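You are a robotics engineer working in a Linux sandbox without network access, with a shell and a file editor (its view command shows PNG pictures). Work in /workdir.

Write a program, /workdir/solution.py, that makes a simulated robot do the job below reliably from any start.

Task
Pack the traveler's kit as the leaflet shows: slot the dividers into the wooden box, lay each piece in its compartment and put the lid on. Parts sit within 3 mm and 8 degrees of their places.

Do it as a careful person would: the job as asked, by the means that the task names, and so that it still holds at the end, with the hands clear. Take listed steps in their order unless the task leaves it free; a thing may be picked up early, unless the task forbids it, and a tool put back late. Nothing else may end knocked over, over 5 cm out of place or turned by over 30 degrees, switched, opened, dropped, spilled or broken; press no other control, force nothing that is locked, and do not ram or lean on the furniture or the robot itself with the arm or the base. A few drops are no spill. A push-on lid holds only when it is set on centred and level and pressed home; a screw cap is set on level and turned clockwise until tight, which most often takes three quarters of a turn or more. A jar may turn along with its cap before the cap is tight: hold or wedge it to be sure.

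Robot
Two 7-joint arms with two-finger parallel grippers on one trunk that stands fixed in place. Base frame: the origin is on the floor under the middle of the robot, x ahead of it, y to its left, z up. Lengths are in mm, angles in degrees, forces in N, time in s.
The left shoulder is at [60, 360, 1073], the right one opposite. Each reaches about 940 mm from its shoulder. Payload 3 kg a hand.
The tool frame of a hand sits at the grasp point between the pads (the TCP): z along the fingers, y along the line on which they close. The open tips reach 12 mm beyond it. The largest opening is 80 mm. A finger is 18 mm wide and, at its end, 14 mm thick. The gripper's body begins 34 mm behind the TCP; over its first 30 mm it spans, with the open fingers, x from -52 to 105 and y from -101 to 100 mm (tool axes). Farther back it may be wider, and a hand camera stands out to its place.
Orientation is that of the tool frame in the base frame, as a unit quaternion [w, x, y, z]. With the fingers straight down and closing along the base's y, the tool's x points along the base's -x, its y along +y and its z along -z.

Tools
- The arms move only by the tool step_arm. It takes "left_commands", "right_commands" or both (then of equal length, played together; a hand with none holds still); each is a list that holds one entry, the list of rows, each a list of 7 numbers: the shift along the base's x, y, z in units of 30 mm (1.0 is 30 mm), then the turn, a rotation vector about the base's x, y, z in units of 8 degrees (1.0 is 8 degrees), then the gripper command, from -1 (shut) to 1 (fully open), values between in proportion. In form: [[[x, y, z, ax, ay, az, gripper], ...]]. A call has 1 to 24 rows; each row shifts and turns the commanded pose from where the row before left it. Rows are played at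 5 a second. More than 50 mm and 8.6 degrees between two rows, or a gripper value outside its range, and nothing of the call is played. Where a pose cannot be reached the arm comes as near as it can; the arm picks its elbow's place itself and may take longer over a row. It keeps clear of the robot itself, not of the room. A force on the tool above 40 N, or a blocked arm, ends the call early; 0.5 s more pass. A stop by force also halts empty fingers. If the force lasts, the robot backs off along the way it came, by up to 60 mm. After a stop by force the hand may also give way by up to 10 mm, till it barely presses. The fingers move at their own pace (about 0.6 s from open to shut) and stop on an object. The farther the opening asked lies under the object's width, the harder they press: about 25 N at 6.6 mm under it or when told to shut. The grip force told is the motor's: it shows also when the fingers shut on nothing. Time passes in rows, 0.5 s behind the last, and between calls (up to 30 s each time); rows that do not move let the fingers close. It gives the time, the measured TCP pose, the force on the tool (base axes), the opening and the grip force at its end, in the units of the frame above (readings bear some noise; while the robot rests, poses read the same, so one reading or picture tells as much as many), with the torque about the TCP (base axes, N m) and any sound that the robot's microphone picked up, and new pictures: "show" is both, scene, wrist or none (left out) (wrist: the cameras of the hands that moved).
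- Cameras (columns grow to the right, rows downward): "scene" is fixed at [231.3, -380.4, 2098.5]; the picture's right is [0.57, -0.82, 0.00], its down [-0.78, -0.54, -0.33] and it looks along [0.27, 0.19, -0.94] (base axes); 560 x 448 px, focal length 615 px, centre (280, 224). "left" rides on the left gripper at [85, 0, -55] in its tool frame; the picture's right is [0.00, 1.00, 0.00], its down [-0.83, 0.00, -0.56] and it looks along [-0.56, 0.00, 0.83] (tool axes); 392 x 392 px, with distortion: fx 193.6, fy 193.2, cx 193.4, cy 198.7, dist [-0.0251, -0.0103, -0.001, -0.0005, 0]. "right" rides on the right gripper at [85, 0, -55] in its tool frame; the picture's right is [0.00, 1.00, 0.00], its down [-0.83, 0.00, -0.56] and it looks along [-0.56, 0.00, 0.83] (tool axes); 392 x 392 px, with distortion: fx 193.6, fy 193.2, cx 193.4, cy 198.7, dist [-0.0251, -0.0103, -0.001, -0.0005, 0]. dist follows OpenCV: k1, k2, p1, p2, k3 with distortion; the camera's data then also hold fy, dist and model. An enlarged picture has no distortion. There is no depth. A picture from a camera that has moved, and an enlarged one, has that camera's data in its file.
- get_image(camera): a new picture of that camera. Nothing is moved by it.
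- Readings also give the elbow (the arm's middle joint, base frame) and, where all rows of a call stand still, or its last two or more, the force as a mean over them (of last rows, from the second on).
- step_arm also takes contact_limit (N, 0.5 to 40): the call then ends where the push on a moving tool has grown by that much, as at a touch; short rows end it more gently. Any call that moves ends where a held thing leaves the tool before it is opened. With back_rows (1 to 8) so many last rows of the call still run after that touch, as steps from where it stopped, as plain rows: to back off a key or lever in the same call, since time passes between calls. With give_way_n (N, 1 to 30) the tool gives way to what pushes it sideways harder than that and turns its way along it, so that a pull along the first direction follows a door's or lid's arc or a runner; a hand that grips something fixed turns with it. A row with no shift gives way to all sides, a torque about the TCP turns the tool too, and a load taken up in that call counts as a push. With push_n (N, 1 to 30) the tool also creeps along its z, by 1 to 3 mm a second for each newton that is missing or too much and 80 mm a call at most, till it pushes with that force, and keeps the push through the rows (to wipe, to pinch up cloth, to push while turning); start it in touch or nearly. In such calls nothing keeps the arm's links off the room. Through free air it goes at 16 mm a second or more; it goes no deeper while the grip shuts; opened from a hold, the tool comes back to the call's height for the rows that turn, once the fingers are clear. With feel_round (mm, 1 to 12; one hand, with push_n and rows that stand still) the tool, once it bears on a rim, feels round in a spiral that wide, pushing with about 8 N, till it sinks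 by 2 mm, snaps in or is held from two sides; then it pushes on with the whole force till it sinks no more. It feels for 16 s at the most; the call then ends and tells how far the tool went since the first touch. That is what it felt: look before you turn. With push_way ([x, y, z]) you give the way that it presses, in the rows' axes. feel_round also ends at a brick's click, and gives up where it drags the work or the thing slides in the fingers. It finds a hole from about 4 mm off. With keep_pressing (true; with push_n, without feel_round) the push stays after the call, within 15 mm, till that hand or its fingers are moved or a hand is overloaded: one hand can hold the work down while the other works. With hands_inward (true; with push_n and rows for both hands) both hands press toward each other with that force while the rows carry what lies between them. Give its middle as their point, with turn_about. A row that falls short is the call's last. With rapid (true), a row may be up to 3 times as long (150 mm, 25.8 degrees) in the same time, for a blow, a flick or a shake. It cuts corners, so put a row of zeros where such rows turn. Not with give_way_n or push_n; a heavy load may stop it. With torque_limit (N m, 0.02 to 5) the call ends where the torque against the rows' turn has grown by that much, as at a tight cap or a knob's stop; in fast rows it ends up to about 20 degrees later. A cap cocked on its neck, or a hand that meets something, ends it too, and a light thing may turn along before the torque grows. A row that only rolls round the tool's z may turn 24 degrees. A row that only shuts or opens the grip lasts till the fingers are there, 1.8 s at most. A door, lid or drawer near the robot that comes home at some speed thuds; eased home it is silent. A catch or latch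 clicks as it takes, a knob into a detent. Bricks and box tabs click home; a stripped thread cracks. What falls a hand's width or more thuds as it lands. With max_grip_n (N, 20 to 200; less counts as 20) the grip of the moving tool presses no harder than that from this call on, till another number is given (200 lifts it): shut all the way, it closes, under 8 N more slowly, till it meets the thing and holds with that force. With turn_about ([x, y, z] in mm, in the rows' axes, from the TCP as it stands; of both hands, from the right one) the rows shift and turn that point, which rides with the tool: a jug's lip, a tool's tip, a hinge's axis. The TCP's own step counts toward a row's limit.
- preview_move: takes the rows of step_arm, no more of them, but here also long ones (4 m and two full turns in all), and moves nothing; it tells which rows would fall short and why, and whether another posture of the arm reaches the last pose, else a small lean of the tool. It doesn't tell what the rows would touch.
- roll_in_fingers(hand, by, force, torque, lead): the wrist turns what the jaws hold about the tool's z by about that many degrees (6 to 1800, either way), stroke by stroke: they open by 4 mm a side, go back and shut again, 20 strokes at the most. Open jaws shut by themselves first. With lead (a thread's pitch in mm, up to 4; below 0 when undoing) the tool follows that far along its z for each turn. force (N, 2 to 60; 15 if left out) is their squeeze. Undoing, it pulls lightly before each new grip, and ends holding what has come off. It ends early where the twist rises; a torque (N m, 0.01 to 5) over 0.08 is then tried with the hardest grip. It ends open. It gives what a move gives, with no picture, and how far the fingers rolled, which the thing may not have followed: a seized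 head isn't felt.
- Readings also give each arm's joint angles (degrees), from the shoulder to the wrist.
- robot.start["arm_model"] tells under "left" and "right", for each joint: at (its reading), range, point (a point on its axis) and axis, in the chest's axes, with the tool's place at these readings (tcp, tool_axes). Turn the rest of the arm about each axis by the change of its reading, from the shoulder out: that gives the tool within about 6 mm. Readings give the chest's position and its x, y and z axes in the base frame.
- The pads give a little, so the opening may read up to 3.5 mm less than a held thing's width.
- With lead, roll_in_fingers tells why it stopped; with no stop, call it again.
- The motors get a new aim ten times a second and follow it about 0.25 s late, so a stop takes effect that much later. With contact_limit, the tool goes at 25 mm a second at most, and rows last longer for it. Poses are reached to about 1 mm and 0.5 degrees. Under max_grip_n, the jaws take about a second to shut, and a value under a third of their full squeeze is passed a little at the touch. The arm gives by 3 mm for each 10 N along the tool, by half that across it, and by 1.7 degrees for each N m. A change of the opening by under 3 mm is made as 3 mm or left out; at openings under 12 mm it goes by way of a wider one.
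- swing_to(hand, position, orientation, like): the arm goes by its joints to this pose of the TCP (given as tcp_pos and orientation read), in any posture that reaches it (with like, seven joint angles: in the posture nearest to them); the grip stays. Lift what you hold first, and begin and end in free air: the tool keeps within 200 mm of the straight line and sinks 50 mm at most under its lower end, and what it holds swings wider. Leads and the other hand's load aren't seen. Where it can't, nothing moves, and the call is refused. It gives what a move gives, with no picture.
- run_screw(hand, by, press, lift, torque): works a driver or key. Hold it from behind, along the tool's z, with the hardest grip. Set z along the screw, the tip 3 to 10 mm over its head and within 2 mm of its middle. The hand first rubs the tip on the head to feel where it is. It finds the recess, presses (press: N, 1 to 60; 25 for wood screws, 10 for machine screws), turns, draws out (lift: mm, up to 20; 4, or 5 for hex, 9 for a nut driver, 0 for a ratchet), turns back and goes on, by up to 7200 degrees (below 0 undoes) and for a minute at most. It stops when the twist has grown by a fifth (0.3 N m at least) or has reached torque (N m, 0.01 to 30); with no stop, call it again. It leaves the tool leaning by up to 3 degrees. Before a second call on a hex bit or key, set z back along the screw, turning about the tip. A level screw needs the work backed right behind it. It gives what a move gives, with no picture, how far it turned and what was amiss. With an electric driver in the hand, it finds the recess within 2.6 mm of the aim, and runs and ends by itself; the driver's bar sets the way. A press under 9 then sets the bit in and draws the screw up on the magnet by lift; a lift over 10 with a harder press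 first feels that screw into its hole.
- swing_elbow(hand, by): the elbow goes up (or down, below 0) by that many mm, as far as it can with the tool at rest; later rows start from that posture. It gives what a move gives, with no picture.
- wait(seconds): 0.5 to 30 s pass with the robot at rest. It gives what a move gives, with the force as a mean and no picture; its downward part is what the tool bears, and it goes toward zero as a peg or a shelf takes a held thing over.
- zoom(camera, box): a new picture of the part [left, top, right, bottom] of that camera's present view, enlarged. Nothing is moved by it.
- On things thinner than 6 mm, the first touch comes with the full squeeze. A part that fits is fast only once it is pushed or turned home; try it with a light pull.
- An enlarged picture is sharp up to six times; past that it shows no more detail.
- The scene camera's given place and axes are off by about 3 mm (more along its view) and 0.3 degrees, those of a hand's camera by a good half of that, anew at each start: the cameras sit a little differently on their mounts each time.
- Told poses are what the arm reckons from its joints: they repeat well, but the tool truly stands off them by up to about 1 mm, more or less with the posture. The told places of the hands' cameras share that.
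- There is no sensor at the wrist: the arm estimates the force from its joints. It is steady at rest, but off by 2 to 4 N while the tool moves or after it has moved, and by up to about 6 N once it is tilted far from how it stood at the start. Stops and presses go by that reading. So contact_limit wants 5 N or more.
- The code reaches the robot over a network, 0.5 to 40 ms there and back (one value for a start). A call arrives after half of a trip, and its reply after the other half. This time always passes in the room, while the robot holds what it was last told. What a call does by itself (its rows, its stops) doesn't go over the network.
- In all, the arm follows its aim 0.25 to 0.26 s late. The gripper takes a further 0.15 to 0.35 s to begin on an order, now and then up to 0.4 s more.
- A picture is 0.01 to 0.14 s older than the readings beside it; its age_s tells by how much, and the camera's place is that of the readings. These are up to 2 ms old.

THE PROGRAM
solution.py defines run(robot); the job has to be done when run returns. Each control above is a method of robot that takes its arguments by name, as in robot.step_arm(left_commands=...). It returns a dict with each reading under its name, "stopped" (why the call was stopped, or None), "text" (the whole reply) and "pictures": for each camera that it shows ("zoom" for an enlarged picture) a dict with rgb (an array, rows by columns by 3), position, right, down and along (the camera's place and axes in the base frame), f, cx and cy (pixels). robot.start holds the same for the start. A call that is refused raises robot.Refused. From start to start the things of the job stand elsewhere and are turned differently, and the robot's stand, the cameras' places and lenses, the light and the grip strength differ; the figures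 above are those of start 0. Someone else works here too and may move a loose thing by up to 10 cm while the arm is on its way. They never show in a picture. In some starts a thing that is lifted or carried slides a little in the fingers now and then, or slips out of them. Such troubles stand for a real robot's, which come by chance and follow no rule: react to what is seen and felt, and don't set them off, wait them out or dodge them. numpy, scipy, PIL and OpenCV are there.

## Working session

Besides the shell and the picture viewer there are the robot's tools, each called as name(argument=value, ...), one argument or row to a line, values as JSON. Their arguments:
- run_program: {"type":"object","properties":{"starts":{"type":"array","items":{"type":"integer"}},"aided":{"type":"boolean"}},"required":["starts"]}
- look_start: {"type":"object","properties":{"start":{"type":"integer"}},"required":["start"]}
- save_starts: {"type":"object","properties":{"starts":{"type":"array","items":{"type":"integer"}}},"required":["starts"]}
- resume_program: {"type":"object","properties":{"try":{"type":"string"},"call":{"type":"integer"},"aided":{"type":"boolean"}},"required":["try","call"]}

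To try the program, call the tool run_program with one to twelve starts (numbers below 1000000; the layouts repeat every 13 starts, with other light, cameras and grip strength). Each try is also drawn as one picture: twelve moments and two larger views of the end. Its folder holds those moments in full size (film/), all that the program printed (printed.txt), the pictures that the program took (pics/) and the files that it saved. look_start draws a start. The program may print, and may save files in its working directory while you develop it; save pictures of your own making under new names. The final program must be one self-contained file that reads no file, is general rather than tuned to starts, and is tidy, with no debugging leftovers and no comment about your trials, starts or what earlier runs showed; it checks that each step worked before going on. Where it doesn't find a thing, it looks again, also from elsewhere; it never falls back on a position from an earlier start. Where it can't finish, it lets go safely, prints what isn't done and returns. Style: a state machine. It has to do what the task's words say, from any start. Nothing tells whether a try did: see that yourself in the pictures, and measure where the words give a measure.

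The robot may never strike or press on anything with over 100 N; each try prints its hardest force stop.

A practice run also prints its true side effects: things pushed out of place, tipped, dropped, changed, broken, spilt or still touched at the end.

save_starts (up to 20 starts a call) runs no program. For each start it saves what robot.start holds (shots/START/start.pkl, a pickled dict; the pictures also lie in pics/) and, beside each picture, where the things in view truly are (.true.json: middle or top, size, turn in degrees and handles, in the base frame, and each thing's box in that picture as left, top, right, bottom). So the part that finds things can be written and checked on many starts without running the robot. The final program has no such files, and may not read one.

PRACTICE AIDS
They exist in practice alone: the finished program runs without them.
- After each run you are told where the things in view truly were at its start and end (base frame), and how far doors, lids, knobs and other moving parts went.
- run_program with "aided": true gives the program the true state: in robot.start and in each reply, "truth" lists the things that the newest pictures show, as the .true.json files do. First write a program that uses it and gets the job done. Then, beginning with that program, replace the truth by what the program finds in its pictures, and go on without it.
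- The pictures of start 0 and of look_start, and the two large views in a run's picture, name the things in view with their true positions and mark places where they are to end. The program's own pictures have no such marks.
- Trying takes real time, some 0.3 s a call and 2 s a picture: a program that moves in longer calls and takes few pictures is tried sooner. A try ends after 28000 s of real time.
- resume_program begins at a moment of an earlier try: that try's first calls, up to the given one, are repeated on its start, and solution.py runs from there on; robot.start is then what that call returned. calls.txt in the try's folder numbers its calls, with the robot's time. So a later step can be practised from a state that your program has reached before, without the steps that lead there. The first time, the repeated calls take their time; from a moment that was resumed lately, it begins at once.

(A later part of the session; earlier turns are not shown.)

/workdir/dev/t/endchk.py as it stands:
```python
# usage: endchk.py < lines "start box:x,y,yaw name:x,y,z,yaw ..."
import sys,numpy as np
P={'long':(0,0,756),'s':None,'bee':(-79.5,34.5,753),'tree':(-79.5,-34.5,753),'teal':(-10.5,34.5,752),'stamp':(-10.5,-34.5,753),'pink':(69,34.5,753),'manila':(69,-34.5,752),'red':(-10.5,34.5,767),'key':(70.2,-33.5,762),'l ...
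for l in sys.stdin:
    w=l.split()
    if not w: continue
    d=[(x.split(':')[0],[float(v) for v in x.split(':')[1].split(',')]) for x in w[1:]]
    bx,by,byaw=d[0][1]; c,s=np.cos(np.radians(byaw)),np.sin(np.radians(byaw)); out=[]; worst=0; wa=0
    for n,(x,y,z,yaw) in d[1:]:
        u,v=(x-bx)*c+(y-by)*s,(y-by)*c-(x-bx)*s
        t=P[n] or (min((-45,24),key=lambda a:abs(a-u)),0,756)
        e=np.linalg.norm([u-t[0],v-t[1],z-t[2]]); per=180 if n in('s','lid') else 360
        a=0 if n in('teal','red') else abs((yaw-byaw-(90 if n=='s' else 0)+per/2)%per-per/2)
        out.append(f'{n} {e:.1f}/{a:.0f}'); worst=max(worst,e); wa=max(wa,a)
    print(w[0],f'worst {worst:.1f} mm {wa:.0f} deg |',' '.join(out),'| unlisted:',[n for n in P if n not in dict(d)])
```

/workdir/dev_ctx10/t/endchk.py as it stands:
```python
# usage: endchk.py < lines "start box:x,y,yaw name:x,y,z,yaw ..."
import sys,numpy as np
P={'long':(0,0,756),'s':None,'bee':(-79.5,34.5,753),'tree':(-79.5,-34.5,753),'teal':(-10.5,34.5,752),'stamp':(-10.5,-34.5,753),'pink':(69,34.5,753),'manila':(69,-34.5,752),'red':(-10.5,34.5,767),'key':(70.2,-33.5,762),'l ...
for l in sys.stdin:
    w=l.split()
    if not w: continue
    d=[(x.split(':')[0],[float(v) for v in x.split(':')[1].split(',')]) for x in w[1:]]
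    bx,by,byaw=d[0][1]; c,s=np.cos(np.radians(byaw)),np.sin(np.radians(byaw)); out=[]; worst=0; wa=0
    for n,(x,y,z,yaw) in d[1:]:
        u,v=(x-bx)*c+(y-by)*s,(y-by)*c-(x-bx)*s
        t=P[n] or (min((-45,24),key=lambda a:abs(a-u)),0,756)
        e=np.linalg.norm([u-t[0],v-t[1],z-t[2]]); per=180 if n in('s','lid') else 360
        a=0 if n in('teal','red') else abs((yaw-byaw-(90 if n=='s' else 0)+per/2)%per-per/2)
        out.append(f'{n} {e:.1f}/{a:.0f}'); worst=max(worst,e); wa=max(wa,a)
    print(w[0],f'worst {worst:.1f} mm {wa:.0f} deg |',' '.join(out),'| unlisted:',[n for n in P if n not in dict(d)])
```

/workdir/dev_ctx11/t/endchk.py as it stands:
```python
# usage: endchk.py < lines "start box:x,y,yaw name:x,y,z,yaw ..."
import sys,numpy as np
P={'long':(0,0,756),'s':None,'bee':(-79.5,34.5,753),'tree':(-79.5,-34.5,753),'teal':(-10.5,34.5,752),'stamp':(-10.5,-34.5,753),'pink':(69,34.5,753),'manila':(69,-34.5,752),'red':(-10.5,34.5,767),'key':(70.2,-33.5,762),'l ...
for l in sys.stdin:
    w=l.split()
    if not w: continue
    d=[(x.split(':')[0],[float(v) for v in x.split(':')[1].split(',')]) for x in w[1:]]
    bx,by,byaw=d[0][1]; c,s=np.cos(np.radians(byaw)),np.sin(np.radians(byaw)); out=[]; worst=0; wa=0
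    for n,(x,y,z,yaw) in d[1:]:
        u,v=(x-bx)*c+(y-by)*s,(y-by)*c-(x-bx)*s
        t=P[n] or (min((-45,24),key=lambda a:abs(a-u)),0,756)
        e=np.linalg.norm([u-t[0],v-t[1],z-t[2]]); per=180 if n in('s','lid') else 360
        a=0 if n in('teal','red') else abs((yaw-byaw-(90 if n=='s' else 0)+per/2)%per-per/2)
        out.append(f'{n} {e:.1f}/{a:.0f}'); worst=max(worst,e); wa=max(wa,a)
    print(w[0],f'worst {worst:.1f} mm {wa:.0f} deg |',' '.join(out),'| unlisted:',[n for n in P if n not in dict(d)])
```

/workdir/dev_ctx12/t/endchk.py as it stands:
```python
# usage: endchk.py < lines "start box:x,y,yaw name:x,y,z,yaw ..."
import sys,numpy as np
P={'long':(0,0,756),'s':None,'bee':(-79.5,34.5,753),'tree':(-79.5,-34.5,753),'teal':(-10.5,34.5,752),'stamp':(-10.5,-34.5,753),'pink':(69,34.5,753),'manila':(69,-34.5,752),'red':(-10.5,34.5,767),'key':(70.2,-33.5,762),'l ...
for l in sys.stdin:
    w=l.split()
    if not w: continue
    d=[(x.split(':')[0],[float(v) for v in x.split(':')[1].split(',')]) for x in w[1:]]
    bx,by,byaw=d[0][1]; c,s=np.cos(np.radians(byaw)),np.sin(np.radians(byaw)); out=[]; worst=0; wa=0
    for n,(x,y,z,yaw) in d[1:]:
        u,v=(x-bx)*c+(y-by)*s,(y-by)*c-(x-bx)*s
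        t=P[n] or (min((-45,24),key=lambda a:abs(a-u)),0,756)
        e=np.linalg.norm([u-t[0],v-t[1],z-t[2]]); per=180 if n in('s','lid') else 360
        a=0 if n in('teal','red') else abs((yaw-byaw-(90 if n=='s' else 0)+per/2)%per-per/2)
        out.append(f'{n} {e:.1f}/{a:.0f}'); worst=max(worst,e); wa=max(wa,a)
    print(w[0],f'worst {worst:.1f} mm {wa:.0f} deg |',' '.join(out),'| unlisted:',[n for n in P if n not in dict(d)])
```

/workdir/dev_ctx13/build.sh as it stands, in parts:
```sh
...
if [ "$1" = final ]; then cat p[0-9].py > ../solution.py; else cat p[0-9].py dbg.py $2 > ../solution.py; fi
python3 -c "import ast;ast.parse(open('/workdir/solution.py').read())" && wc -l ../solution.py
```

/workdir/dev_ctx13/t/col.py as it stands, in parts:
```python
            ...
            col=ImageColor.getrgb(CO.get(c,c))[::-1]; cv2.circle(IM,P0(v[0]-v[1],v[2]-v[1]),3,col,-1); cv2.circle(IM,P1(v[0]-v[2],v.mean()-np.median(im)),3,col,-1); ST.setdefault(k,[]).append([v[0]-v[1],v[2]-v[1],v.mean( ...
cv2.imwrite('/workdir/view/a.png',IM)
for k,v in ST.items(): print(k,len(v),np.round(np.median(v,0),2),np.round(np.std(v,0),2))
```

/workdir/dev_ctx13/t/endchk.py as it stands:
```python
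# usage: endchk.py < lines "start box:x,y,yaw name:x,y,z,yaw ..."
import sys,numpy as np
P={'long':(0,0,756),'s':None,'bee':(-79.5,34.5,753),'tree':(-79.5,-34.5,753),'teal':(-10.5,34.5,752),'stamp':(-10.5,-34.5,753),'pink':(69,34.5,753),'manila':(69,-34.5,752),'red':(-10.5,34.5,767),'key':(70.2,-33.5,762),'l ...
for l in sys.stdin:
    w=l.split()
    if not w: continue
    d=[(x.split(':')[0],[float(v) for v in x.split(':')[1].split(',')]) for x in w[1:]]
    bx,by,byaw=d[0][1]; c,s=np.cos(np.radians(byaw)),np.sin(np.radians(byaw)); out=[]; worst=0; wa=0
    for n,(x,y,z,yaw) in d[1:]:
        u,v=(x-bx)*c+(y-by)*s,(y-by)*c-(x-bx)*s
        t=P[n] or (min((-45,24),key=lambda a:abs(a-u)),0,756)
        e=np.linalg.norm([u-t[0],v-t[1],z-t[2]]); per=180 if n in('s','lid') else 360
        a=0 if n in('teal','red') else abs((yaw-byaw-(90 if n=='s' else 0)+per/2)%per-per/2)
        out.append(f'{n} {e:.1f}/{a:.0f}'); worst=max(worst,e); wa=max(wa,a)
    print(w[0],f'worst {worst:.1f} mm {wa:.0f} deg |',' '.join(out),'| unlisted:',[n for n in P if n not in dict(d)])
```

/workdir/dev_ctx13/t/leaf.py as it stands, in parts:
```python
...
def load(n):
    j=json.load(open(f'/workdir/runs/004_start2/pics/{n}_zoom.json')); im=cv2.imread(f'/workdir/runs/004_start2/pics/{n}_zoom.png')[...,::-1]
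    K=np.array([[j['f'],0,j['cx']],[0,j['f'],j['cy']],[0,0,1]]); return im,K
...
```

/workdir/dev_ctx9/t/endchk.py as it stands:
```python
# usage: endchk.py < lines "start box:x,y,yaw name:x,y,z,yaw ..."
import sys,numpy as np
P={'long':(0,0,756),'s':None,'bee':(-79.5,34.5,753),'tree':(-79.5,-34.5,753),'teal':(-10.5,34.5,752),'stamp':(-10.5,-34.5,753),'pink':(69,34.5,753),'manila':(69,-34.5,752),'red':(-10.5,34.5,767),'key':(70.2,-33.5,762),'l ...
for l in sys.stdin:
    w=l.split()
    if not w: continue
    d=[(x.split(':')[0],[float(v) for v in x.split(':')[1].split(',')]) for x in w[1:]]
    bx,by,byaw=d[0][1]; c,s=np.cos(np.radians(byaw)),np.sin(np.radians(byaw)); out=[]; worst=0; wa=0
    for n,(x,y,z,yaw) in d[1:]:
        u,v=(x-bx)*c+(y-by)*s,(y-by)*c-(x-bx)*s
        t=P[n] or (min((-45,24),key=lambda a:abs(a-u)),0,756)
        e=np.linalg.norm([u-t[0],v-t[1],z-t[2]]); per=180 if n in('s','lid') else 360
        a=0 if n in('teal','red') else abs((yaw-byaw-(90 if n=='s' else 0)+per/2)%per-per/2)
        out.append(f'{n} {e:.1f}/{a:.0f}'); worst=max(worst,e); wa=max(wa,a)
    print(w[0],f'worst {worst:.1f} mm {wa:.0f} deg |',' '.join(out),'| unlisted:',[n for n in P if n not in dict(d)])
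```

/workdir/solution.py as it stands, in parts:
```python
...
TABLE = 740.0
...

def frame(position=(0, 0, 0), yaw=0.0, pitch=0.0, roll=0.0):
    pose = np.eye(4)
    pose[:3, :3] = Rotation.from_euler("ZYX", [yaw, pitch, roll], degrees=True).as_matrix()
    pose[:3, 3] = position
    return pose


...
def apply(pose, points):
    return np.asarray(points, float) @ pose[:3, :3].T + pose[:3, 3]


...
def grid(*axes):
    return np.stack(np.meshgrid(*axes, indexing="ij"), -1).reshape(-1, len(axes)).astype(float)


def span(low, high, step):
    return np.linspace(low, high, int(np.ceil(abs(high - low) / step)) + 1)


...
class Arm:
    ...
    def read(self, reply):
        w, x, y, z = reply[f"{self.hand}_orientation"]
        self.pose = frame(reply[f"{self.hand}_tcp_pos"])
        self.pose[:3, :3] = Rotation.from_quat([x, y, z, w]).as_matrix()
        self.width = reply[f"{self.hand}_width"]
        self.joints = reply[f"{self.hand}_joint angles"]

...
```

run_program(
  starts=[2009,2010,2011,2012,2013,2014],
)

```text
start 2009: the program ran to its end; ended at 727 s after 609 calls; force stops 0; side effects: none; picture: runs/060_start2009/film.png
truly, at the start (base frame, mm): keepsake box middle [782.0, -127.0, 760.0], turned -89.0 degrees; long divider middle [643.0, 134.0, 755.0], turned -95.0 degrees; short divider middle [575.0, 140.0, 755.0], turned -95.0 degrees; short divider middle [609.0, 137.0, 755.0], turned -95.0 degrees; bee seal tin middle [587.0, -448.0, 748.0], turned 6.0 degrees; tree seal tin middle [695.0, -289.0, 748.0], turned 170.0 degrees; teal washi tape middle [873.0, -305.0, 747.0], turned 47.0 degrees; postage stamp box middle [664.0, -152.0, 748.0], turned 18.0 degrees; pink ticket bundle middle [615.0, -364.0, 748.0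], turned 23.0 degrees; manila tag bundle middle [720.0, -385.0, 747.0], turned -167.0 degrees; red washi tape middle [933.0, -458.0, 747.0], turned -34.0 degrees; little brass key middle [598.0, -66.0, 753.0], turned -65.0 degrees; keepsake box lid middle [792.0, 138.0, 756.0], turned -83.0 degrees; divider rest middle [609.0, 137.0, 746.0], turned -95.0 degrees; teal box inner wall middle [735.0, 327.0, 741.0], turned to -0.0 degrees (shut 90.0, open 0.0); teal box wall top middle [735.0, 357.0, 741.0], turned to -0.0 degrees (shut 90.0, open 0.0)
truly, at the end (base frame, mm): keepsake box middle [769.0, -128.0, 760.0], turned -74.0 degrees; long divider middle [769.0, -128.0, 756.0], turned -74.0 degrees; short divider middle [775.0, -151.0, 756.0], turned -165.0 degrees; short divider middle [757.0, -85.0, 756.0], turned -164.0 degrees; tree seal tin middle [715.0, -61.0, 753.0], turned -75.0 degrees; teal washi tape middle [800.0, -110.0, 752.0], turned -28.0 degrees; postage stamp box middle [733.0, -127.0, 753.0], turned -74.0 degrees; red washi tape middle [799.0, -108.0, 767.0], turned -101.0 degrees; little brass key middle [755.0, -204.0, 762.0], turned -75.0 degrees; keepsake box lid middle [769.0, -128.0, 790.0], turned -74.0 degrees; teal box left front ear middle [607.0, 387.0, 741.0], turned to -0.0 degrees (shut 90.0, open 0.0); teal box left side middle [606.0, 489.0, 741.0], turned to 0.0 degrees (shut 90.0, open 0.0); teal box left back ear middle [607.0, 590.0, 741.0], turned to 0.0 degrees (shut 90.0, open 0.0); key rest middle [597.0, -65.0, 745.0], turned -65.0 degrees; teal box front wall middle [735.0, 387.0, 741.0], turned to -0.0 degrees (shut 90.0, open 0.0); teal box middle [735.0, 489.0, 741.0], turned 0.0 degrees
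truly, parts that move: teal box inner wall turns from 90 (shut) to 0 (open) degrees: -0 at the start, -0 to -0 on the way, -0 at the end; teal box wall top turns from 90 (shut) to 0 (open) degrees: -0 at the start, -0 to -0 on the way, -0 at the end; teal box left front ear turns from 90 (shut) to 0 (open) degrees: -0 at the start, -0 to -0 on the way, -0 at the end; teal box left side turns from 90 (shut) to 0 (open) degrees: 0 at the start, 0 to 0 on the way, 0 at the end; teal box left back ear turns from 90 (shut) to 0 (open) degrees: 0 at the start, 0 to 0 on the way, 0 at the end; teal box front wall turns from 90 (shut) to 0 (open) degrees: -0 at the start, -0 to -0 on the way, -0 at the end

start 2010: the program ran to its end; ended at 816 s after 666 calls; force stops 0; side effects: none; picture: runs/060_start2010/film.png
truly, at the start (base frame, mm): keepsake box middle [813.0, -147.0, 760.0], turned -80.0 degrees; long divider middle [665.0, 130.0, 755.0], turned -90.0 degrees; short divider middle [597.0, 129.0, 755.0], turned -90.0 degrees; short divider middle [631.0, 129.0, 755.0], turned -90.0 degrees; bee seal tin middle [715.0, -478.0, 748.0], turned -172.0 degrees; tree seal tin middle [795.0, -369.0, 748.0], turned 5.0 degrees; teal washi tape middle [791.0, -434.0, 747.0], turned -143.0 degrees; postage stamp box middle [655.0, -57.0, 748.0], turned 104.0 degrees; pink ticket bundle middle [605.0, -291.0, 748.0], turned -173.0 degrees; manila tag bundle middle [930.0, -338.0, 747.0], turned 133.0 degrees; red washi tape middle [855.0, -444.0, 747.0], turned 23.0 degrees; little brass key middle [618.0, -169.0, 753.0], turned -98.0 degrees; keepsake box lid middle [805.0, 127.0, 756.0], turned -94.0 degrees; divider rest middle [631.0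, 129.0, 746.0], turned -90.0 degrees; teal box left front ear middle [607.0, 387.0, 741.0], turned to -0.0 degrees (shut 90.0, open 0.0); teal box inner wall middle [735.0, 327.0, 741.0], turned to -0.0 degrees (shut 90.0, open 0.0)
truly, at the end (base frame, mm): keepsake box middle [748.0, -183.0, 760.0], turned -99.0 degrees; long divider middle [748.0, -183.0, 756.0], turned -99.0 degrees; short divider middle [744.0, -207.0, 756.0], turned 171.0 degrees; short divider middle [755.0, -139.0, 756.0], turned 171.0 degrees; tree seal tin middle [726.0, -99.0, 753.0], turned -99.0 degrees; teal washi tape middle [783.0, -179.0, 752.0], turned -92.0 degrees; postage stamp box middle [716.0, -168.0, 753.0], turned -100.0 degrees; pink ticket bundle middle [771.0, -257.0, 753.0], turned -99.0 degrees; manila tag bundle middle [703.0, -247.0, 752.0], turned -99.0 degrees; red washi tape middle [784.0, -179.0, 767.0], turned 74.0 degrees; little brass key middle [705.0, -247.0, 762.0], turned -99.0 degrees; keepsake box lid middle [749.0, -184.0, 790.0], turned -99.0 degrees; key rest middle [617.0, -168.0, 745.0], turned -98.0 degrees; teal box left front ear middle [607.0, 387.0, 741.0], turned to -0.0 degrees (shut 90.0, open 0.0); teal box left side middle [606.0, 489.0, 741.0], turned to 0.0 degrees (shut 90.0, open 0.0); teal box left back ear middle [607.0, 590.0, 741.0], turned to 0.0 degrees (shut 90.0, open 0.0)
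truly, parts that move: teal box left front ear turns from 90 (shut) to 0 (open) degrees: -0 at the start, -0 to -0 on the way, -0 at the end; teal box inner wall turns from 90 (shut) to 0 (open) degrees: -0 at the start, -0 to -0 on the way, -0 at the end; teal box left side turns from 90 (shut) to 0 (open) degrees: 0 at the start, 0 to 0 on the way, 0 at the end; teal box left back ear turns from 90 (shut) to 0 (open) degrees: 0 at the start, 0 to 0 on the way, 0 at the end; teal box wall top turns from 90 (shut) to 0 (open) degrees: -0 at the start, -0 to -0 on the way, -0 at the end
Setback: the fingers did not get the box's wall.

start 2011: the program ran to its end; ended at 816 s after 645 calls; force stops 0; side effects: none; picture: runs/060_start2011/film.png
truly, at the start (base frame, mm): keepsake box middle [778.0, -140.0, 760.0], turned 78.0 degrees; long divider middle [670.0, 150.0, 755.0], turned -97.0 degrees; short divider middle [602.0, 159.0, 755.0], turned -97.0 degrees; short divider middle [636.0, 155.0, 755.0], turned -97.0 degrees; bee seal tin middle [915.0, -200.0, 748.0], turned 169.0 degrees; tree seal tin middle [600.0, -487.0, 748.0], turned 44.0 degrees; teal washi tape middle [673.0, -336.0, 747.0], turned -7.0 degrees; postage stamp box middle [802.0, -320.0, 748.0], turned 177.0 degrees; pink ticket bundle middle [592.0, -380.0, 748.0], turned 179.0 degrees; manila tag bundle middle [900.0, -484.0, 747.0], turned -163.0 degrees; red washi tape middle [711.0, -440.0, 747.0], turned 116.0 degrees; little brass key middle [587.0, -82.0, 753.0], turned -78.0 degrees; keepsake box lid middle [805.0, 138.0, 756.0], turned -91.0 degrees; divider rest middle [636.0, 155.0, 746.0], turned -97.0 degrees; key rest middle [586.0, -81.0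, 745.0], turned -78.0 degrees; teal box left front ear middle [607.0, 387.0, 741.0], turned to -0.0 degrees (shut 90.0, open 0.0)
truly, at the end (base frame, mm): keepsake box middle [748.0, -121.0, 760.0], turned 97.0 degrees; long divider middle [749.0, -120.0, 756.0], turned 97.0 degrees; short divider middle [745.0, -97.0, 756.0], turned -173.0 degrees; short divider middle [754.0, -165.0, 756.0], turned -173.0 degrees; teal washi tape middle [715.0, -135.0, 752.0], turned 91.0 degrees; postage stamp box middle [783.0, -127.0, 753.0], turned 97.0 degrees; manila tag bundle middle [773.0, -47.0, 752.0], turned 98.0 degrees; little brass key middle [772.0, -46.0, 762.0], turned 97.0 degrees; keepsake box lid middle [749.0, -121.0, 790.0], turned -82.0 degrees; teal box left front ear middle [607.0, 387.0, 741.0], turned to -0.0 degrees (shut 90.0, open 0.0); teal box left side middle [606.0, 489.0, 741.0], turned to 0.0 degrees (shut 90.0, open 0.0); teal box left back ear middle [607.0, 590.0, 741.0], turned to 0.0 degrees (shut 90.0, open 0.0); key rest middle [586.0, -81.0, 745.0], turned -78.0 degrees; teal box front wall middle [735.0, 387.0, 741.0], turned to -0.0 degrees (shut 90.0, open 0.0); teal box middle [735.0, 489.0, 741.0], turned 0.0 degrees; teal box wall top middle [735.0, 357.0, 741.0], turned to -0.0 degrees (shut 90.0, open 0.0)
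truly, parts that move: teal box left front ear turns from 90 (shut) to 0 (open) degrees: -0 at the start, -0 to -0 on the way, -0 at the end; teal box left side turns from 90 (shut) to 0 (open) degrees: 0 at the start, 0 to 0 on the way, 0 at the end; teal box left back ear turns from 90 (shut) to 0 (open) degrees: 0 at the start, 0 to 0 on the way, 0 at the end; teal box inner wall turns from 90 (shut) to 0 (open) degrees: -0 at the start, -0 to -0 on the way, -0 at the end; teal box wall top turns from 90 (shut) to 0 (open) degrees: -0 at the start, -0 to -0 on the way, -0 at the end; teal box front wall turns from 90 (shut) to 0 (open) degrees: -0 at the start, -0 to -0 on the way, -0 at the end
Setback: the bee tin has moved in the fingers.

start 2012: the program ran to its end; ended at 785 s after 660 calls; force stops 0; side effects: none; picture: runs/060_start2012/film.png
truly, at the start (base frame, mm): keepsake box middle [822.0, -175.0, 760.0], turned -94.0 degrees; long divider middle [681.0, 100.0, 755.0], turned -98.0 degrees; short divider middle [613.0, 109.0, 755.0], turned -98.0 degrees; short divider middle [647.0, 104.0, 755.0], turned -98.0 degrees; bee seal tin middle [896.0, -469.0, 748.0], turned 110.0 degrees; tree seal tin middle [586.0, -432.0, 748.0], turned -15.0 degrees; teal washi tape middle [693.0, -348.0, 747.0], turned 130.0 degrees; postage stamp box middle [684.0, -201.0, 748.0], turned -83.0 degrees; pink ticket bundle middle [707.0, -427.0, 748.0], turned 46.0 degrees; manila tag bundle middle [858.0, -379.0, 747.0], turned 159.0 degrees; red washi tape middle [698.0, -513.0, 747.0], turned 148.0 degrees; little brass key middle [594.0, -101.0, 753.0], turned -77.0 degrees; keepsake box lid middle [826.0, 84.0, 756.0],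 turned -89.0 degrees; divider rest middle [647.0, 104.0, 746.0], turned -98.0 degrees; key rest middle [593.0, -100.0, 745.0], turned -77.0 degrees; teal box left front ear middle [607.0, 337.0, 741.0], turned to -0.0 degrees (shut 90.0, open 0.0)
truly, at the end (base frame, mm): keepsake box middle [712.0, -165.0, 760.0], turned -93.0 degrees; long divider middle [711.0, -164.0, 756.0], turned -93.0 degrees; short divider middle [714.0, -120.0, 756.0], turned 177.0 degrees; short divider middle [710.0, -188.0, 756.0], turned 177.0 degrees; bee seal tin middle [751.0, -88.0, 753.0], turned -94.0 degrees; teal washi tape middle [747.0, -156.0, 752.0], turned 36.0 degrees; postage stamp box middle [678.0, -152.0, 753.0], turned -93.0 degrees; manila tag bundle middle [673.0, -232.0, 752.0], turned -94.0 degrees; little brass key middle [674.0, -233.0, 762.0], turned -93.0 degrees; keepsake box lid middle [712.0, -165.0, 790.0], turned -93.0 degrees; teal box left side middle [606.0, 439.0, 741.0], turned to 0.0 degrees (shut 90.0, open 0.0); teal box left front ear middle [607.0, 337.0, 741.0], turned to -0.0 degrees (shut 90.0, open 0.0); teal box left back ear middle [607.0, 540.0, 741.0], turned to 0.0 degrees (shut 90.0, open 0.0); key rest middle [593.0, -100.0, 745.0], turned -77.0 degrees; teal box left lid wing middle [616.0, 643.0, 741.0], turned to 0.0 degrees (shut 90.0, open 0.0); teal box middle [735.0, 439.0, 741.0], turned 0.0 degrees
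truly, parts that move: teal box left front ear turns from 90 (shut) to 0 (open) degrees: -0 at the start, -0 to -0 on the way, -0 at the end; teal box left side turns from 90 (shut) to 0 (open) degrees: 0 at the start, 0 to 0 on the way, 0 at the end; teal box left back ear turns from 90 (shut) to 0 (open) degrees: 0 at the start, 0 to 0 on the way, 0 at the end; teal box inner wall turns from 90 (shut) to 0 (open) degrees: -0 at the start, -0 to -0 on the way, -0 at the end; teal box wall top turns from 90 (shut) to 0 (open) degrees: -0 at the start, -0 to -0 on the way, -0 at the end; teal box left lid wing turns from 90 (shut) to 0 (open) degrees: 0 at the start, 0 to 0 on the way, 0 at the end
Setback: the held thing slipped out of the fingers.

start 2013: the program ran to its end; ended at 781 s after 645 calls; force stops 0; side effects: none; picture: runs/060_start2013/film.png
truly, at the start (base frame, mm): keepsake box middle [800.0, -153.0, 760.0], turned 43.0 degrees; long divider middle [637.0, 121.0, 755.0], turned -89.0 degrees; short divider middle [569.0, 120.0, 755.0], turned -89.0 degrees; short divider middle [603.0, 120.0, 755.0], turned -89.0 degrees; bee seal tin middle [570.0, -193.0, 748.0], turned -122.0 degrees; tree seal tin middle [805.0, -473.0, 748.0], turned 10.0 degrees; teal washi tape middle [684.0, -462.0, 747.0], turned -25.0 degrees; postage stamp box middle [651.0, -357.0, 748.0], turned 68.0 degrees; pink ticket bundle middle [609.0, -70.0, 748.0], turned 13.0 degrees; manila tag bundle middle [883.0, -423.0, 747.0], turned 5.0 degrees; red washi tape middle [842.0, -347.0, 747.0], turned -36.0 degrees; little brass key middle [631.0, -161.0, 753.0], turned -90.0 degrees; keepsake box lid middle [810.0, 127.0, 756.0],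 turned -96.0 degrees; divider rest middle [603.0, 120.0, 746.0], turned -89.0 degrees; teal box inner wall middle [735.0, 327.0, 741.0], turned to -0.0 degrees (shut 90.0, open 0.0); teal box wall top middle [735.0, 357.0, 741.0], turned to -0.0 degrees (shut 90.0, open 0.0)
truly, at the end (base frame, mm): keepsake box middle [761.0, -135.0, 760.0], turned 88.0 degrees; long divider middle [761.0, -135.0, 756.0], turned 88.0 degrees; short divider middle [762.0, -111.0, 756.0], turned 178.0 degrees; short divider middle [760.0, -180.0, 756.0], turned 178.0 degrees; bee seal tin middle [725.0, -213.0, 753.0], turned 88.0 degrees; tree seal tin middle [794.0, -214.0, 753.0], turned 88.0 degrees; postage stamp box middle [795.0, -146.0, 753.0], turned 89.0 degrees; pink ticket bundle middle [729.0, -64.0, 753.0], turned 88.0 degrees; manila tag bundle middle [798.0, -67.0, 752.0], turned 89.0 degrees; red washi tape middle [727.0, -144.0, 767.0], turned 52.0 degrees; little brass key middle [797.0, -65.0, 762.0], turned 88.0 degrees; keepsake box lid middle [761.0, -135.0, 790.0], turned -92.0 degrees; teal box left front ear middle [607.0, 387.0, 741.0], turned to -0.0 degrees (shut 90.0, open 0.0); teal box left side middle [606.0, 489.0, 741.0], turned to 0.0 degrees (shut 90.0, open 0.0); key rest middle [630.0, -160.0, 745.0], turned -90.0 degrees; teal box left back ear middle [607.0, 590.0, 741.0], turned to 0.0 degrees (shut 90.0, open 0.0)
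truly, parts that move: teal box inner wall turns from 90 (shut) to 0 (open) degrees: -0 at the start, -0 to -0 on the way, -0 at the end; teal box wall top turns from 90 (shut) to 0 (open) degrees: -0 at the start, -0 to -0 on the way, -0 at the end; teal box left front ear turns from 90 (shut) to 0 (open) degrees: -0 at the start, -0 to -0 on the way, -0 at the end; teal box left side turns from 90 (shut) to 0 (open) degrees: 0 at the start, 0 to 0 on the way, 0 at the end; teal box left back ear turns from 90 (shut) to 0 (open) degrees: 0 at the start, 0 to 0 on the way, 0 at the end

start 2014: the program ran to its end; ended at 761 s after 638 calls; force stops 0; side effects: none; picture: runs/060_start2014/film.png
truly, at the start (base frame, mm): keepsake box middle [775.0, -137.0, 760.0], turned -86.0 degrees; long divider middle [689.0, 146.0, 755.0], turned -77.0 degrees; short divider middle [623.0, 131.0, 755.0], turned -77.0 degrees; short divider middle [656.0, 139.0, 755.0], turned -77.0 degrees; bee seal tin middle [892.0, -321.0, 748.0], turned 44.0 degrees; tree seal tin middle [646.0, -256.0, 748.0], turned -50.0 degrees; teal washi tape middle [608.0, -353.0, 747.0], turned 137.0 degrees; postage stamp box middle [620.0, -162.0, 748.0], turned -90.0 degrees; pink ticket bundle middle [692.0, -425.0, 748.0], turned 68.0 degrees; manila tag bundle middle [794.0, -384.0, 747.0], turned -18.0 degrees; red washi tape middle [908.0, -162.0, 747.0], turned -176.0 degrees; little brass key middle [610.0, -80.0, 753.0], turned -112.0 degrees; keepsake box lid middle [825.0, 146.0, 756.0], turned -87.0 degrees; divider rest middle [656.0, 139.0, 746.0], turned -77.0 degrees; teal box left front ear middle [607.0, 387.0, 741.0], turned to -0.0 degrees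 (shut 90.0, open 0.0); teal box inner wall middle [735.0, 327.0, 741.0], turned to -0.0 degrees (shut 90.0, open 0.0)
truly, at the end (base frame, mm): keepsake box middle [744.0, -116.0, 760.0], turned -86.0 degrees; long divider middle [744.0, -116.0, 756.0], turned -86.0 degrees; short divider middle [746.0, -139.0, 756.0], turned -176.0 degrees; short divider middle [740.0, -71.0, 756.0], turned -176.0 degrees; bee seal tin middle [772.0, -33.0, 753.0], turned -85.0 degrees; tree seal tin middle [703.0, -40.0, 753.0], turned -85.0 degrees; postage stamp box middle [709.0, -108.0, 753.0], turned -86.0 degrees; manila tag bundle middle [715.0, -188.0, 752.0], turned -87.0 degrees; red washi tape middle [777.0, -103.0, 767.0], turned 96.0 degrees; little brass key middle [716.0, -189.0, 762.0], turned -86.0 degrees; keepsake box lid middle [744.0, -116.0, 790.0], turned -86.0 degrees; teal box left front ear middle [607.0, 387.0, 741.0], turned to -0.0 degrees (shut 90.0, open 0.0); teal box left side middle [606.0, 489.0, 741.0], turned to 0.0 degrees (shut 90.0, open 0.0); teal box left back ear middle [607.0, 590.0, 741.0], turned to 0.0 degrees (shut 90.0, open 0.0); key rest middle [610.0, -79.0, 745.0], turned -112.0 degrees; teal box front wall middle [735.0, 387.0, 741.0], turned to -0.0 degrees (shut 90.0, open 0.0)
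truly, parts that move: teal box left front ear turns from 90 (shut) to 0 (open) degrees: -0 at the start, -0 to -0 on the way, -0 at the end; teal box inner wall turns from 90 (shut) to 0 (open) degrees: -0 at the start, -0 to -0 on the way, -0 at the end; teal box left side turns from 90 (shut) to 0 (open) degrees: 0 at the start, 0 to 0 on the way, 0 at the end; teal box left back ear turns from 90 (shut) to 0 (open) degrees: 0 at the start, 0 to 0 on the way, 0 at the end; teal box wall top turns from 90 (shut) to 0 (open) degrees: -0 at the start, -0 to -0 on the way, -0 at the end; teal box front wall turns from 90 (shut) to 0 (open) degrees: -0 at the start, -0 to -0 on the way, -0 at the end
Setback: the fingers found no bee tin.
```

```bash
cd /workdir; cat > dev/t/end060.txt <<'E'
2009 box:769,-128,-74 long:769,-128,756,-74 s:775,-151,756,-165 s:757,-85,756,-164 tree:715,-61,753,-75 teal:800,-110,752,0 stamp:733,-127,753,-74 red:799,-108,767,0 key:755,-204,762,-75 lid:769,-128,790,-74
2010 box:748,-183,-99 long:748,-183,756,-99 s:744,-207,756,171 s:755,-139,756,171 tree:726,-99,753,-99 teal:783,-179,752,0 stamp:716,-168,753,-100 pink:771,-257,753,-99 manila:703,-247,752,-99 red:784,-179,767,0 key:705,-247,762,-99 lid:749,-184,790,-99
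2011 box:748,-121,97 long:749,-120,756,97 s:745,-97,756,-173 s:754,-165,756,-173 teal:715,-135,752,0 stamp:783,-127,753,97 manila:773,-47,752,98 key:772,-46,762,97 lid:749,-121,790,-82
2012 box:712,-165,-93 long:711,-164,756,-93 s:714,-120,756,177 s:710,-188,756,177 bee:751,-88,753,-94 teal:747,-156,752,0 stamp:678,-152,753,-93 manila:673,-232,752,-94 key:674,-233,762,-93 lid:712,-165,790,-93
2013 box:761,-135,88 long:761,-135,756,88 s:762,-111,756,178 s:760,-180,756,178 bee:725,-213,753,88 tree:794,-214,753,88 stamp:795,-146,753,89 pink:729,-64,753,88 manila:798,-67,752,89 red:727,-144,767,0 key:797,-65,762,88 lid:761,-135,790,-92
2014 box:744,-116,-86 long:744,-116,756,-86 s:746,-139,756,-176 s:740,-71,756,-176 bee:772,-33,753,-85 tree:703,-40,753,-85 stamp:709,-108,753,-86 manila:715,-188,752,-87 red:777,-103,767,0 key:716,-189,762,-86 lid:744,-116,790,-86
E
python3 dev/t/endchk.py < dev/t/end060.txt; ls runs/059_start2003/pics | tail -30; tail -30 runs/059_start2003/calls.txt | cut -c1-200
```

```text
2009 worst 1.8 mm 1 deg | long 0.0/0 s 0.6/1 s 0.5/0 tree 1.1/1 teal 1.8/0 stamp 0.4/0 red 0.5/0 key 1.4/1 lid 0.0/0 | unlisted: ['bee', 'pink', 'manila']
2010 worst 1.4 mm 1 deg | long 0.0/0 s 0.4/0 s 0.4/0 tree 0.4/0 teal 1.2/0 stamp 0.9/1 pink 0.5/0 manila 1.3/0 red 1.0/0 key 1.1/0 lid 1.4/0 | unlisted: ['bee']
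2011 worst 1.6 mm 1 deg | long 1.4/0 s 0.2/0 s 0.8/0 teal 0.6/0 stamp 0.6/0 manila 1.6/1 key 1.4/0 lid 1.0/1 | unlisted: ['bee', 'tree', 'pink', 'red']
2012 worst 1.4 mm 1 deg | long 1.4/0 s 0.4/0 s 1.2/0 bee 0.7/1 teal 0.3/0 stamp 0.7/0 manila 0.9/1 key 0.9/0 lid 0.0/0 | unlisted: ['tree', 'pink', 'red']
2013 worst 2.1 mm 1 deg | long 0.0/0 s 0.2/0 s 0.6/0 bee 1.3/0 tree 2.1/0 stamp 0.7/1 pink 0.8/0 manila 0.3/1 red 0.9/0 key 1.0/0 lid 0.0/0 | unlisted: ['teal']
2014 worst 1.6 mm 1 deg | long 0.0/0 s 1.0/0 s 0.9/0 bee 1.6/1 tree 1.4/1 stamp 0.2/0 manila 1.0/1 red 0.7/0 key 0.8/0 lid 0.0/0 | unlisted: ['teal', 'pink']
653_zoom.json
653_zoom.png
654_zoom.json
654_zoom.png
658_zoom.json
658_zoom.png
659_zoom.json
659_zoom.png
660_zoom.json
660_zoom.png
663_zoom.json
663_zoom.png
664_zoom.json
664_zoom.png
665_zoom.json
665_zoom.png
674_zoom.json
674_zoom.png
679_zoom.json
679_zoom.png
684_zoom.json
684_zoom.png
690_zoom.json
690_zoom.png
707_zoom.json
707_zoom.png
708_zoom.json
708_zoom.png
722_zoom.json
722_zoom.png
645 792.4 s step_arm
646 793.3 s step_arm
647 796.4 s step_arm
648 799.9 s step_arm
649 800.9 s swing_to
650 804.6 s step_arm
651 805.5 s swing_to
652 808.4 s step_arm
653 809.6 s swing_to
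654 810.6 s wait
655 810.7 s zoom
656 810.7 s zoom
657 814.0 s step_arm
658 814.7 s step_arm
659 816.8 s step_arm
660 817.7 s step_arm
661 819.6 s step_arm
662 820.9 s step_arm
663 822.3 s step_arm
664 824.6 s step_arm
665 827.3 s step_arm
666 828.4 s swing_to
667 830.6 s step_arm
668 831.6 s wait
669 831.6 s zoom
670 833.0 s step_arm
671 835.3 s step_arm
672 836.2 s swing_to
673 838.6 s step_arm
674 839.5 s swing_to
```

View /workdir/runs/059_start2003/film.png

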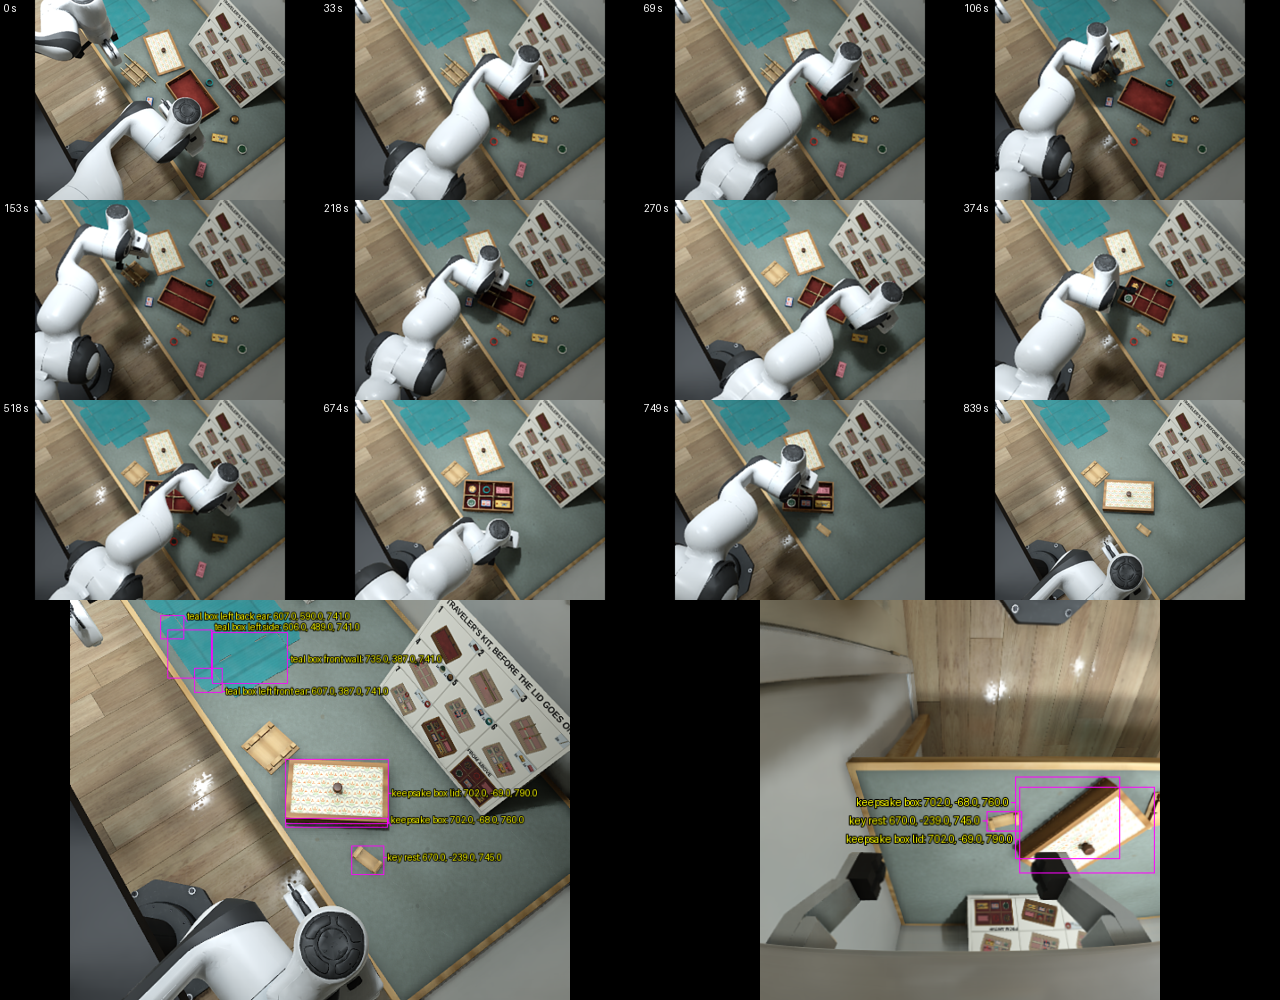

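```bash
cd /workdir; cat runs/059_start2003/pics/722_zoom.json; cat > dev/t/prelid.py <<'E'
# last unobstructed picture of the filled box in unaided runs, rectified into the box frame with the places marked
import sys,glob,json,numpy as np,cv2
exec(open('/workdir/solution.py').read())
ends={}
for f in sys.argv[1:]:
    for l in open(f):
        w=l.split()
        if w: ends[w[0]]=[float(v) for v in w[1].split(':')[1].split(',')]
tiles=[]
for s,(bx,by,byaw) in ends.items():
    d=sorted(glob.glob(f'/workdir/runs/*_start{s}'))[-1]; box=frame((bx,by,TABLE),byaw)
    best=None
    for f in sorted(glob.glob(d+'/pics/*_zoom.png'),key=lambda f:int(f.split('/')[-1].split('_')[0]))[-26:]:
        j=json.load(open(f[:-3]+'json')); im=cv2.imread(f)
        R=np.array([j[k] for k in('right','down','along')]); P=apply(box,grid(span(80,-80,0.5),span(-125,125,0.5),[22])[:,[1,0,2]])
        L=(P-j['position'])@R.T; px=(j['f']*L[:,:2]/L[:,2:]+[j['cx']-.5,j['cy']-.5]).astype(np.float32).reshape(321,501,2)
        t=cv2.remap(im,px,None,cv2.INTER_LINEAR); cover=((px>0)&(px<im.shape[0])).all(-1).mean()
        hsv=cv2.cvtColor(t,cv2.COLOR_BGR2HSV); red=(((hsv[...,0]<8)|(hsv[...,0]>170))&(hsv[...,1]>110)).mean()
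        sc=cover*red
        if best is None or sc>best[0]: best=(sc,t,f)
    t=best[1].copy(); cv2.putText(t,s,(4,16),0,.55,(255,255,255),2); tiles.append(cv2.resize(t,(420,269),interpolation=cv2.INTER_AREA))
while len(tiles)%3: tiles.append(tiles[0]*0)
cv2.imwrite('/workdir/view/a.png',np.vstack([np.hstack(tiles[i:i+3]) for i in range(0,len(tiles),3)]))
E
python3 dev/t/prelid.py dev/t/end059.txt dev/t/end060.txt
```

```text
{"position": [630.5, -19.0, 985.5], "right": [0.5536, 0.8328, 0.0011], "down": [0.688, -0.458, 0.5628], "along": [0.4693, -0.3107, -0.8265], "f": 250.0, "cx": 182.7, "cy": 283.0, "age_s": 0.032}
```

View /workdir/view/a.png

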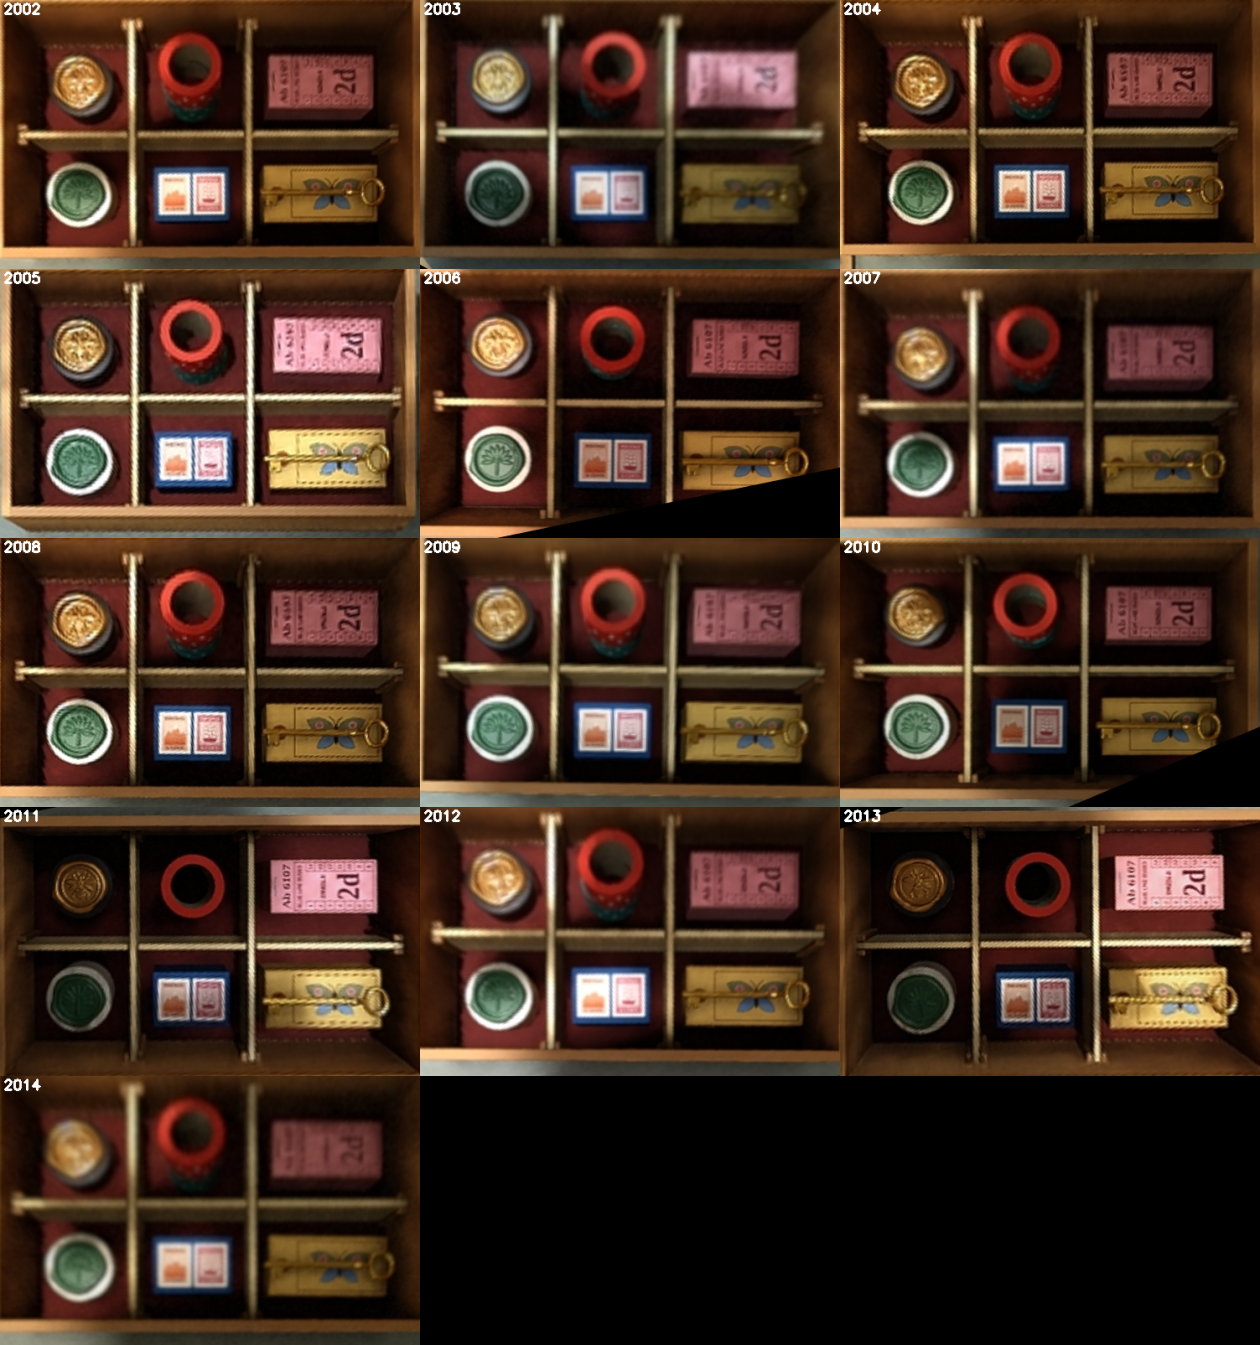

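```bash
cd /workdir; cat dev/t/pieceerr.py; cat dev/t/bias.py | head -40; cat dev/t/show.py | head -50; ls runs | cut -c1-3 | uniq -c | tail -28 | tr '\n' ' '
```

```text
# errors of piece fits in the tool frame, by kind of look
exec(open('/workdir/dev/t/refit.py').read().split("\nif __name__")[0])
from collections import defaultdict
D=defaultdict(list); CASES=[]
for d in sorted(glob.glob('/workdir/runs/02[0-9]*')+glob.glob('/workdir/runs/0[3-9][0-9]*')):
    try: L=pickle.load(open(d+'/log.pkl','rb'))
    except Exception: continue
    be=[terr(L,f,f['out']) for f in L['fits'] if f['name']=='box' and f['q']>.7 and len(f['views'])==1]
    be=[e for e in be if e is not None]
    if not be: continue
    b=np.median(be,axis=0)*[1,1,0,0]
    for i,f in enumerate(L['fits']):
        if f['name'] not in PIECES or len(f['views'])!=1 or f['q']<.35: continue
        e=terr(L,f,f['out']); p=L['pics'][f['views'][0]]
        if e is None or np.linalg.norm(e[:3])>15: continue
        e=e-b
        kind=f['kind']+('-low' if f['kind']=='held' and p['tcp'][2]<800 else '')
        D[f['name'],kind].append([*(p['R'].T@e[:3]),f['q']]); CASES.append((d[14:],i,f['name'],kind,p['R'].T@e[:3]))
if __name__=='__main__':
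  for k in sorted(D):
    a=np.array(D[k]); print('%-13s %-9s n%3d'%(*k,len(a)),'med',np.median(a,0).round(1),'sd',a.std(0).round(1),'x range',a[:,0].min().round(1),a[:,0].max().round(1))
exec(open('/workdir/dev/t/refit.py').read().split("\nif __name__")[0])
def pairs(runs):
    out=[]
    for r in runs:
        L=loadrun(r); F=L['fits']
        for a,b in zip(F,F[1:]):
            if a['name']=='box' and b['name'] in PIECES and b['kind']!='held' and L['pics'][a['views'][0]]['t']==L['pics'][b['views'][0]]['t'] and b['q']>.5 and inside(a['out'],b['out']):
                out.append((r,L,a,b))
    return out
def rad(L,f,pose):
    e=terr(L,f,pose); p=L['pics'][f['views'][0]]
    if e is None: return np.full(3,np.nan)
    return np.array([-e[:3]@p['R'][:,0],e[:3]@p['R'][:,1],e[2]])
if __name__=='__main__':
    P=pairs(['018_start1','018_start9','016_start4','015_start2','014'])
    by={}
    for r,L,a,b in P:
        V=lambda f:[mkview(L['pics'][v],f['mount']) for v in f['views']]
        A=fit(V(a),'box',a['out'],*a['a'],**a['k'])[0]; B=fit(V(b),b['name'],A@inverse(a['out'])@b['out'],2,2*bool(KINDS[b['name']].turn),screens=[(A,box_model(DIVIDERS)[1])])[0]
        ea,eb=rad(L,a,A),rad(L,b,B); by.setdefault(r,[]).append([*ea,*eb]); by.setdefault(b['name'],[]).append([*ea,*eb])
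    for k,v in sorted(by.items()): v=np.array(v); print(k[:10].ljust(10),len(v),np.nanmean(v,0).round(1),'diff',np.nanmean(v[:,3:5]-v[:,:2],0).round(1),np.nanstd(v[:,3:5]-v[:,:2],0).round(1))
# usage: show.py RUN fitids(f12) / picids(p3) ... [-s size] [-c cols]
exec(open('/workdir/dev/t/lib.py').read())
def loadrun(r):
    d=glob.glob(f'/workdir/runs/{r}*')[0]
    L=pickle.load(open(d+'/log.pkl','rb'))
    for p in L['pics']: p['rgb']=cv2.imdecode(p['png'],1)
    return L
if __name__=='__main__':
    a=sys.argv[2:]; size=448; cols=3
    if '-s' in a: i=a.index('-s'); size=int(a[i+1]); del a[i:i+2]
    if '-c' in a: i=a.index('-c'); cols=int(a[i+1]); del a[i:i+2]
    L=loadrun(sys.argv[1]); ims=[];lab=[]
    for x in a:
        if x[0]=='p': ims.append(L['pics'][int(x[1:])]['rgb']); lab.append(x)
        else:
            im={}
            for y in x[1:].split('+'):
                f=L['fits'][int(y)]
                for vi in f['views']:
                    v=mkview(L['pics'][vi],f['mount'])
                    im[vi]=draw(v,f['out'],KINDS[f['name']].edges,[(f['out'],WALLS)] if f['name']=='box' else [],im=im.get(vi))
            for vi in im: ims.append(im[vi]); lab.append(f'{x} p{vi}')
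    ims=[(255*(i/255.)**0.7) for i in ims]
    mont(ims,cols,'a.png',lab,size)
      4 029       3 030       8 031       8 032       7 033       1 034       1 035       1 036       4 037       1 038       2 039       1 040       2 041       6 042       1 043       5 044       1 045       5 046       2 048       4 049      12 053       6 054       1 055       1 056       1 057       1 058       7 059       6 060 
```

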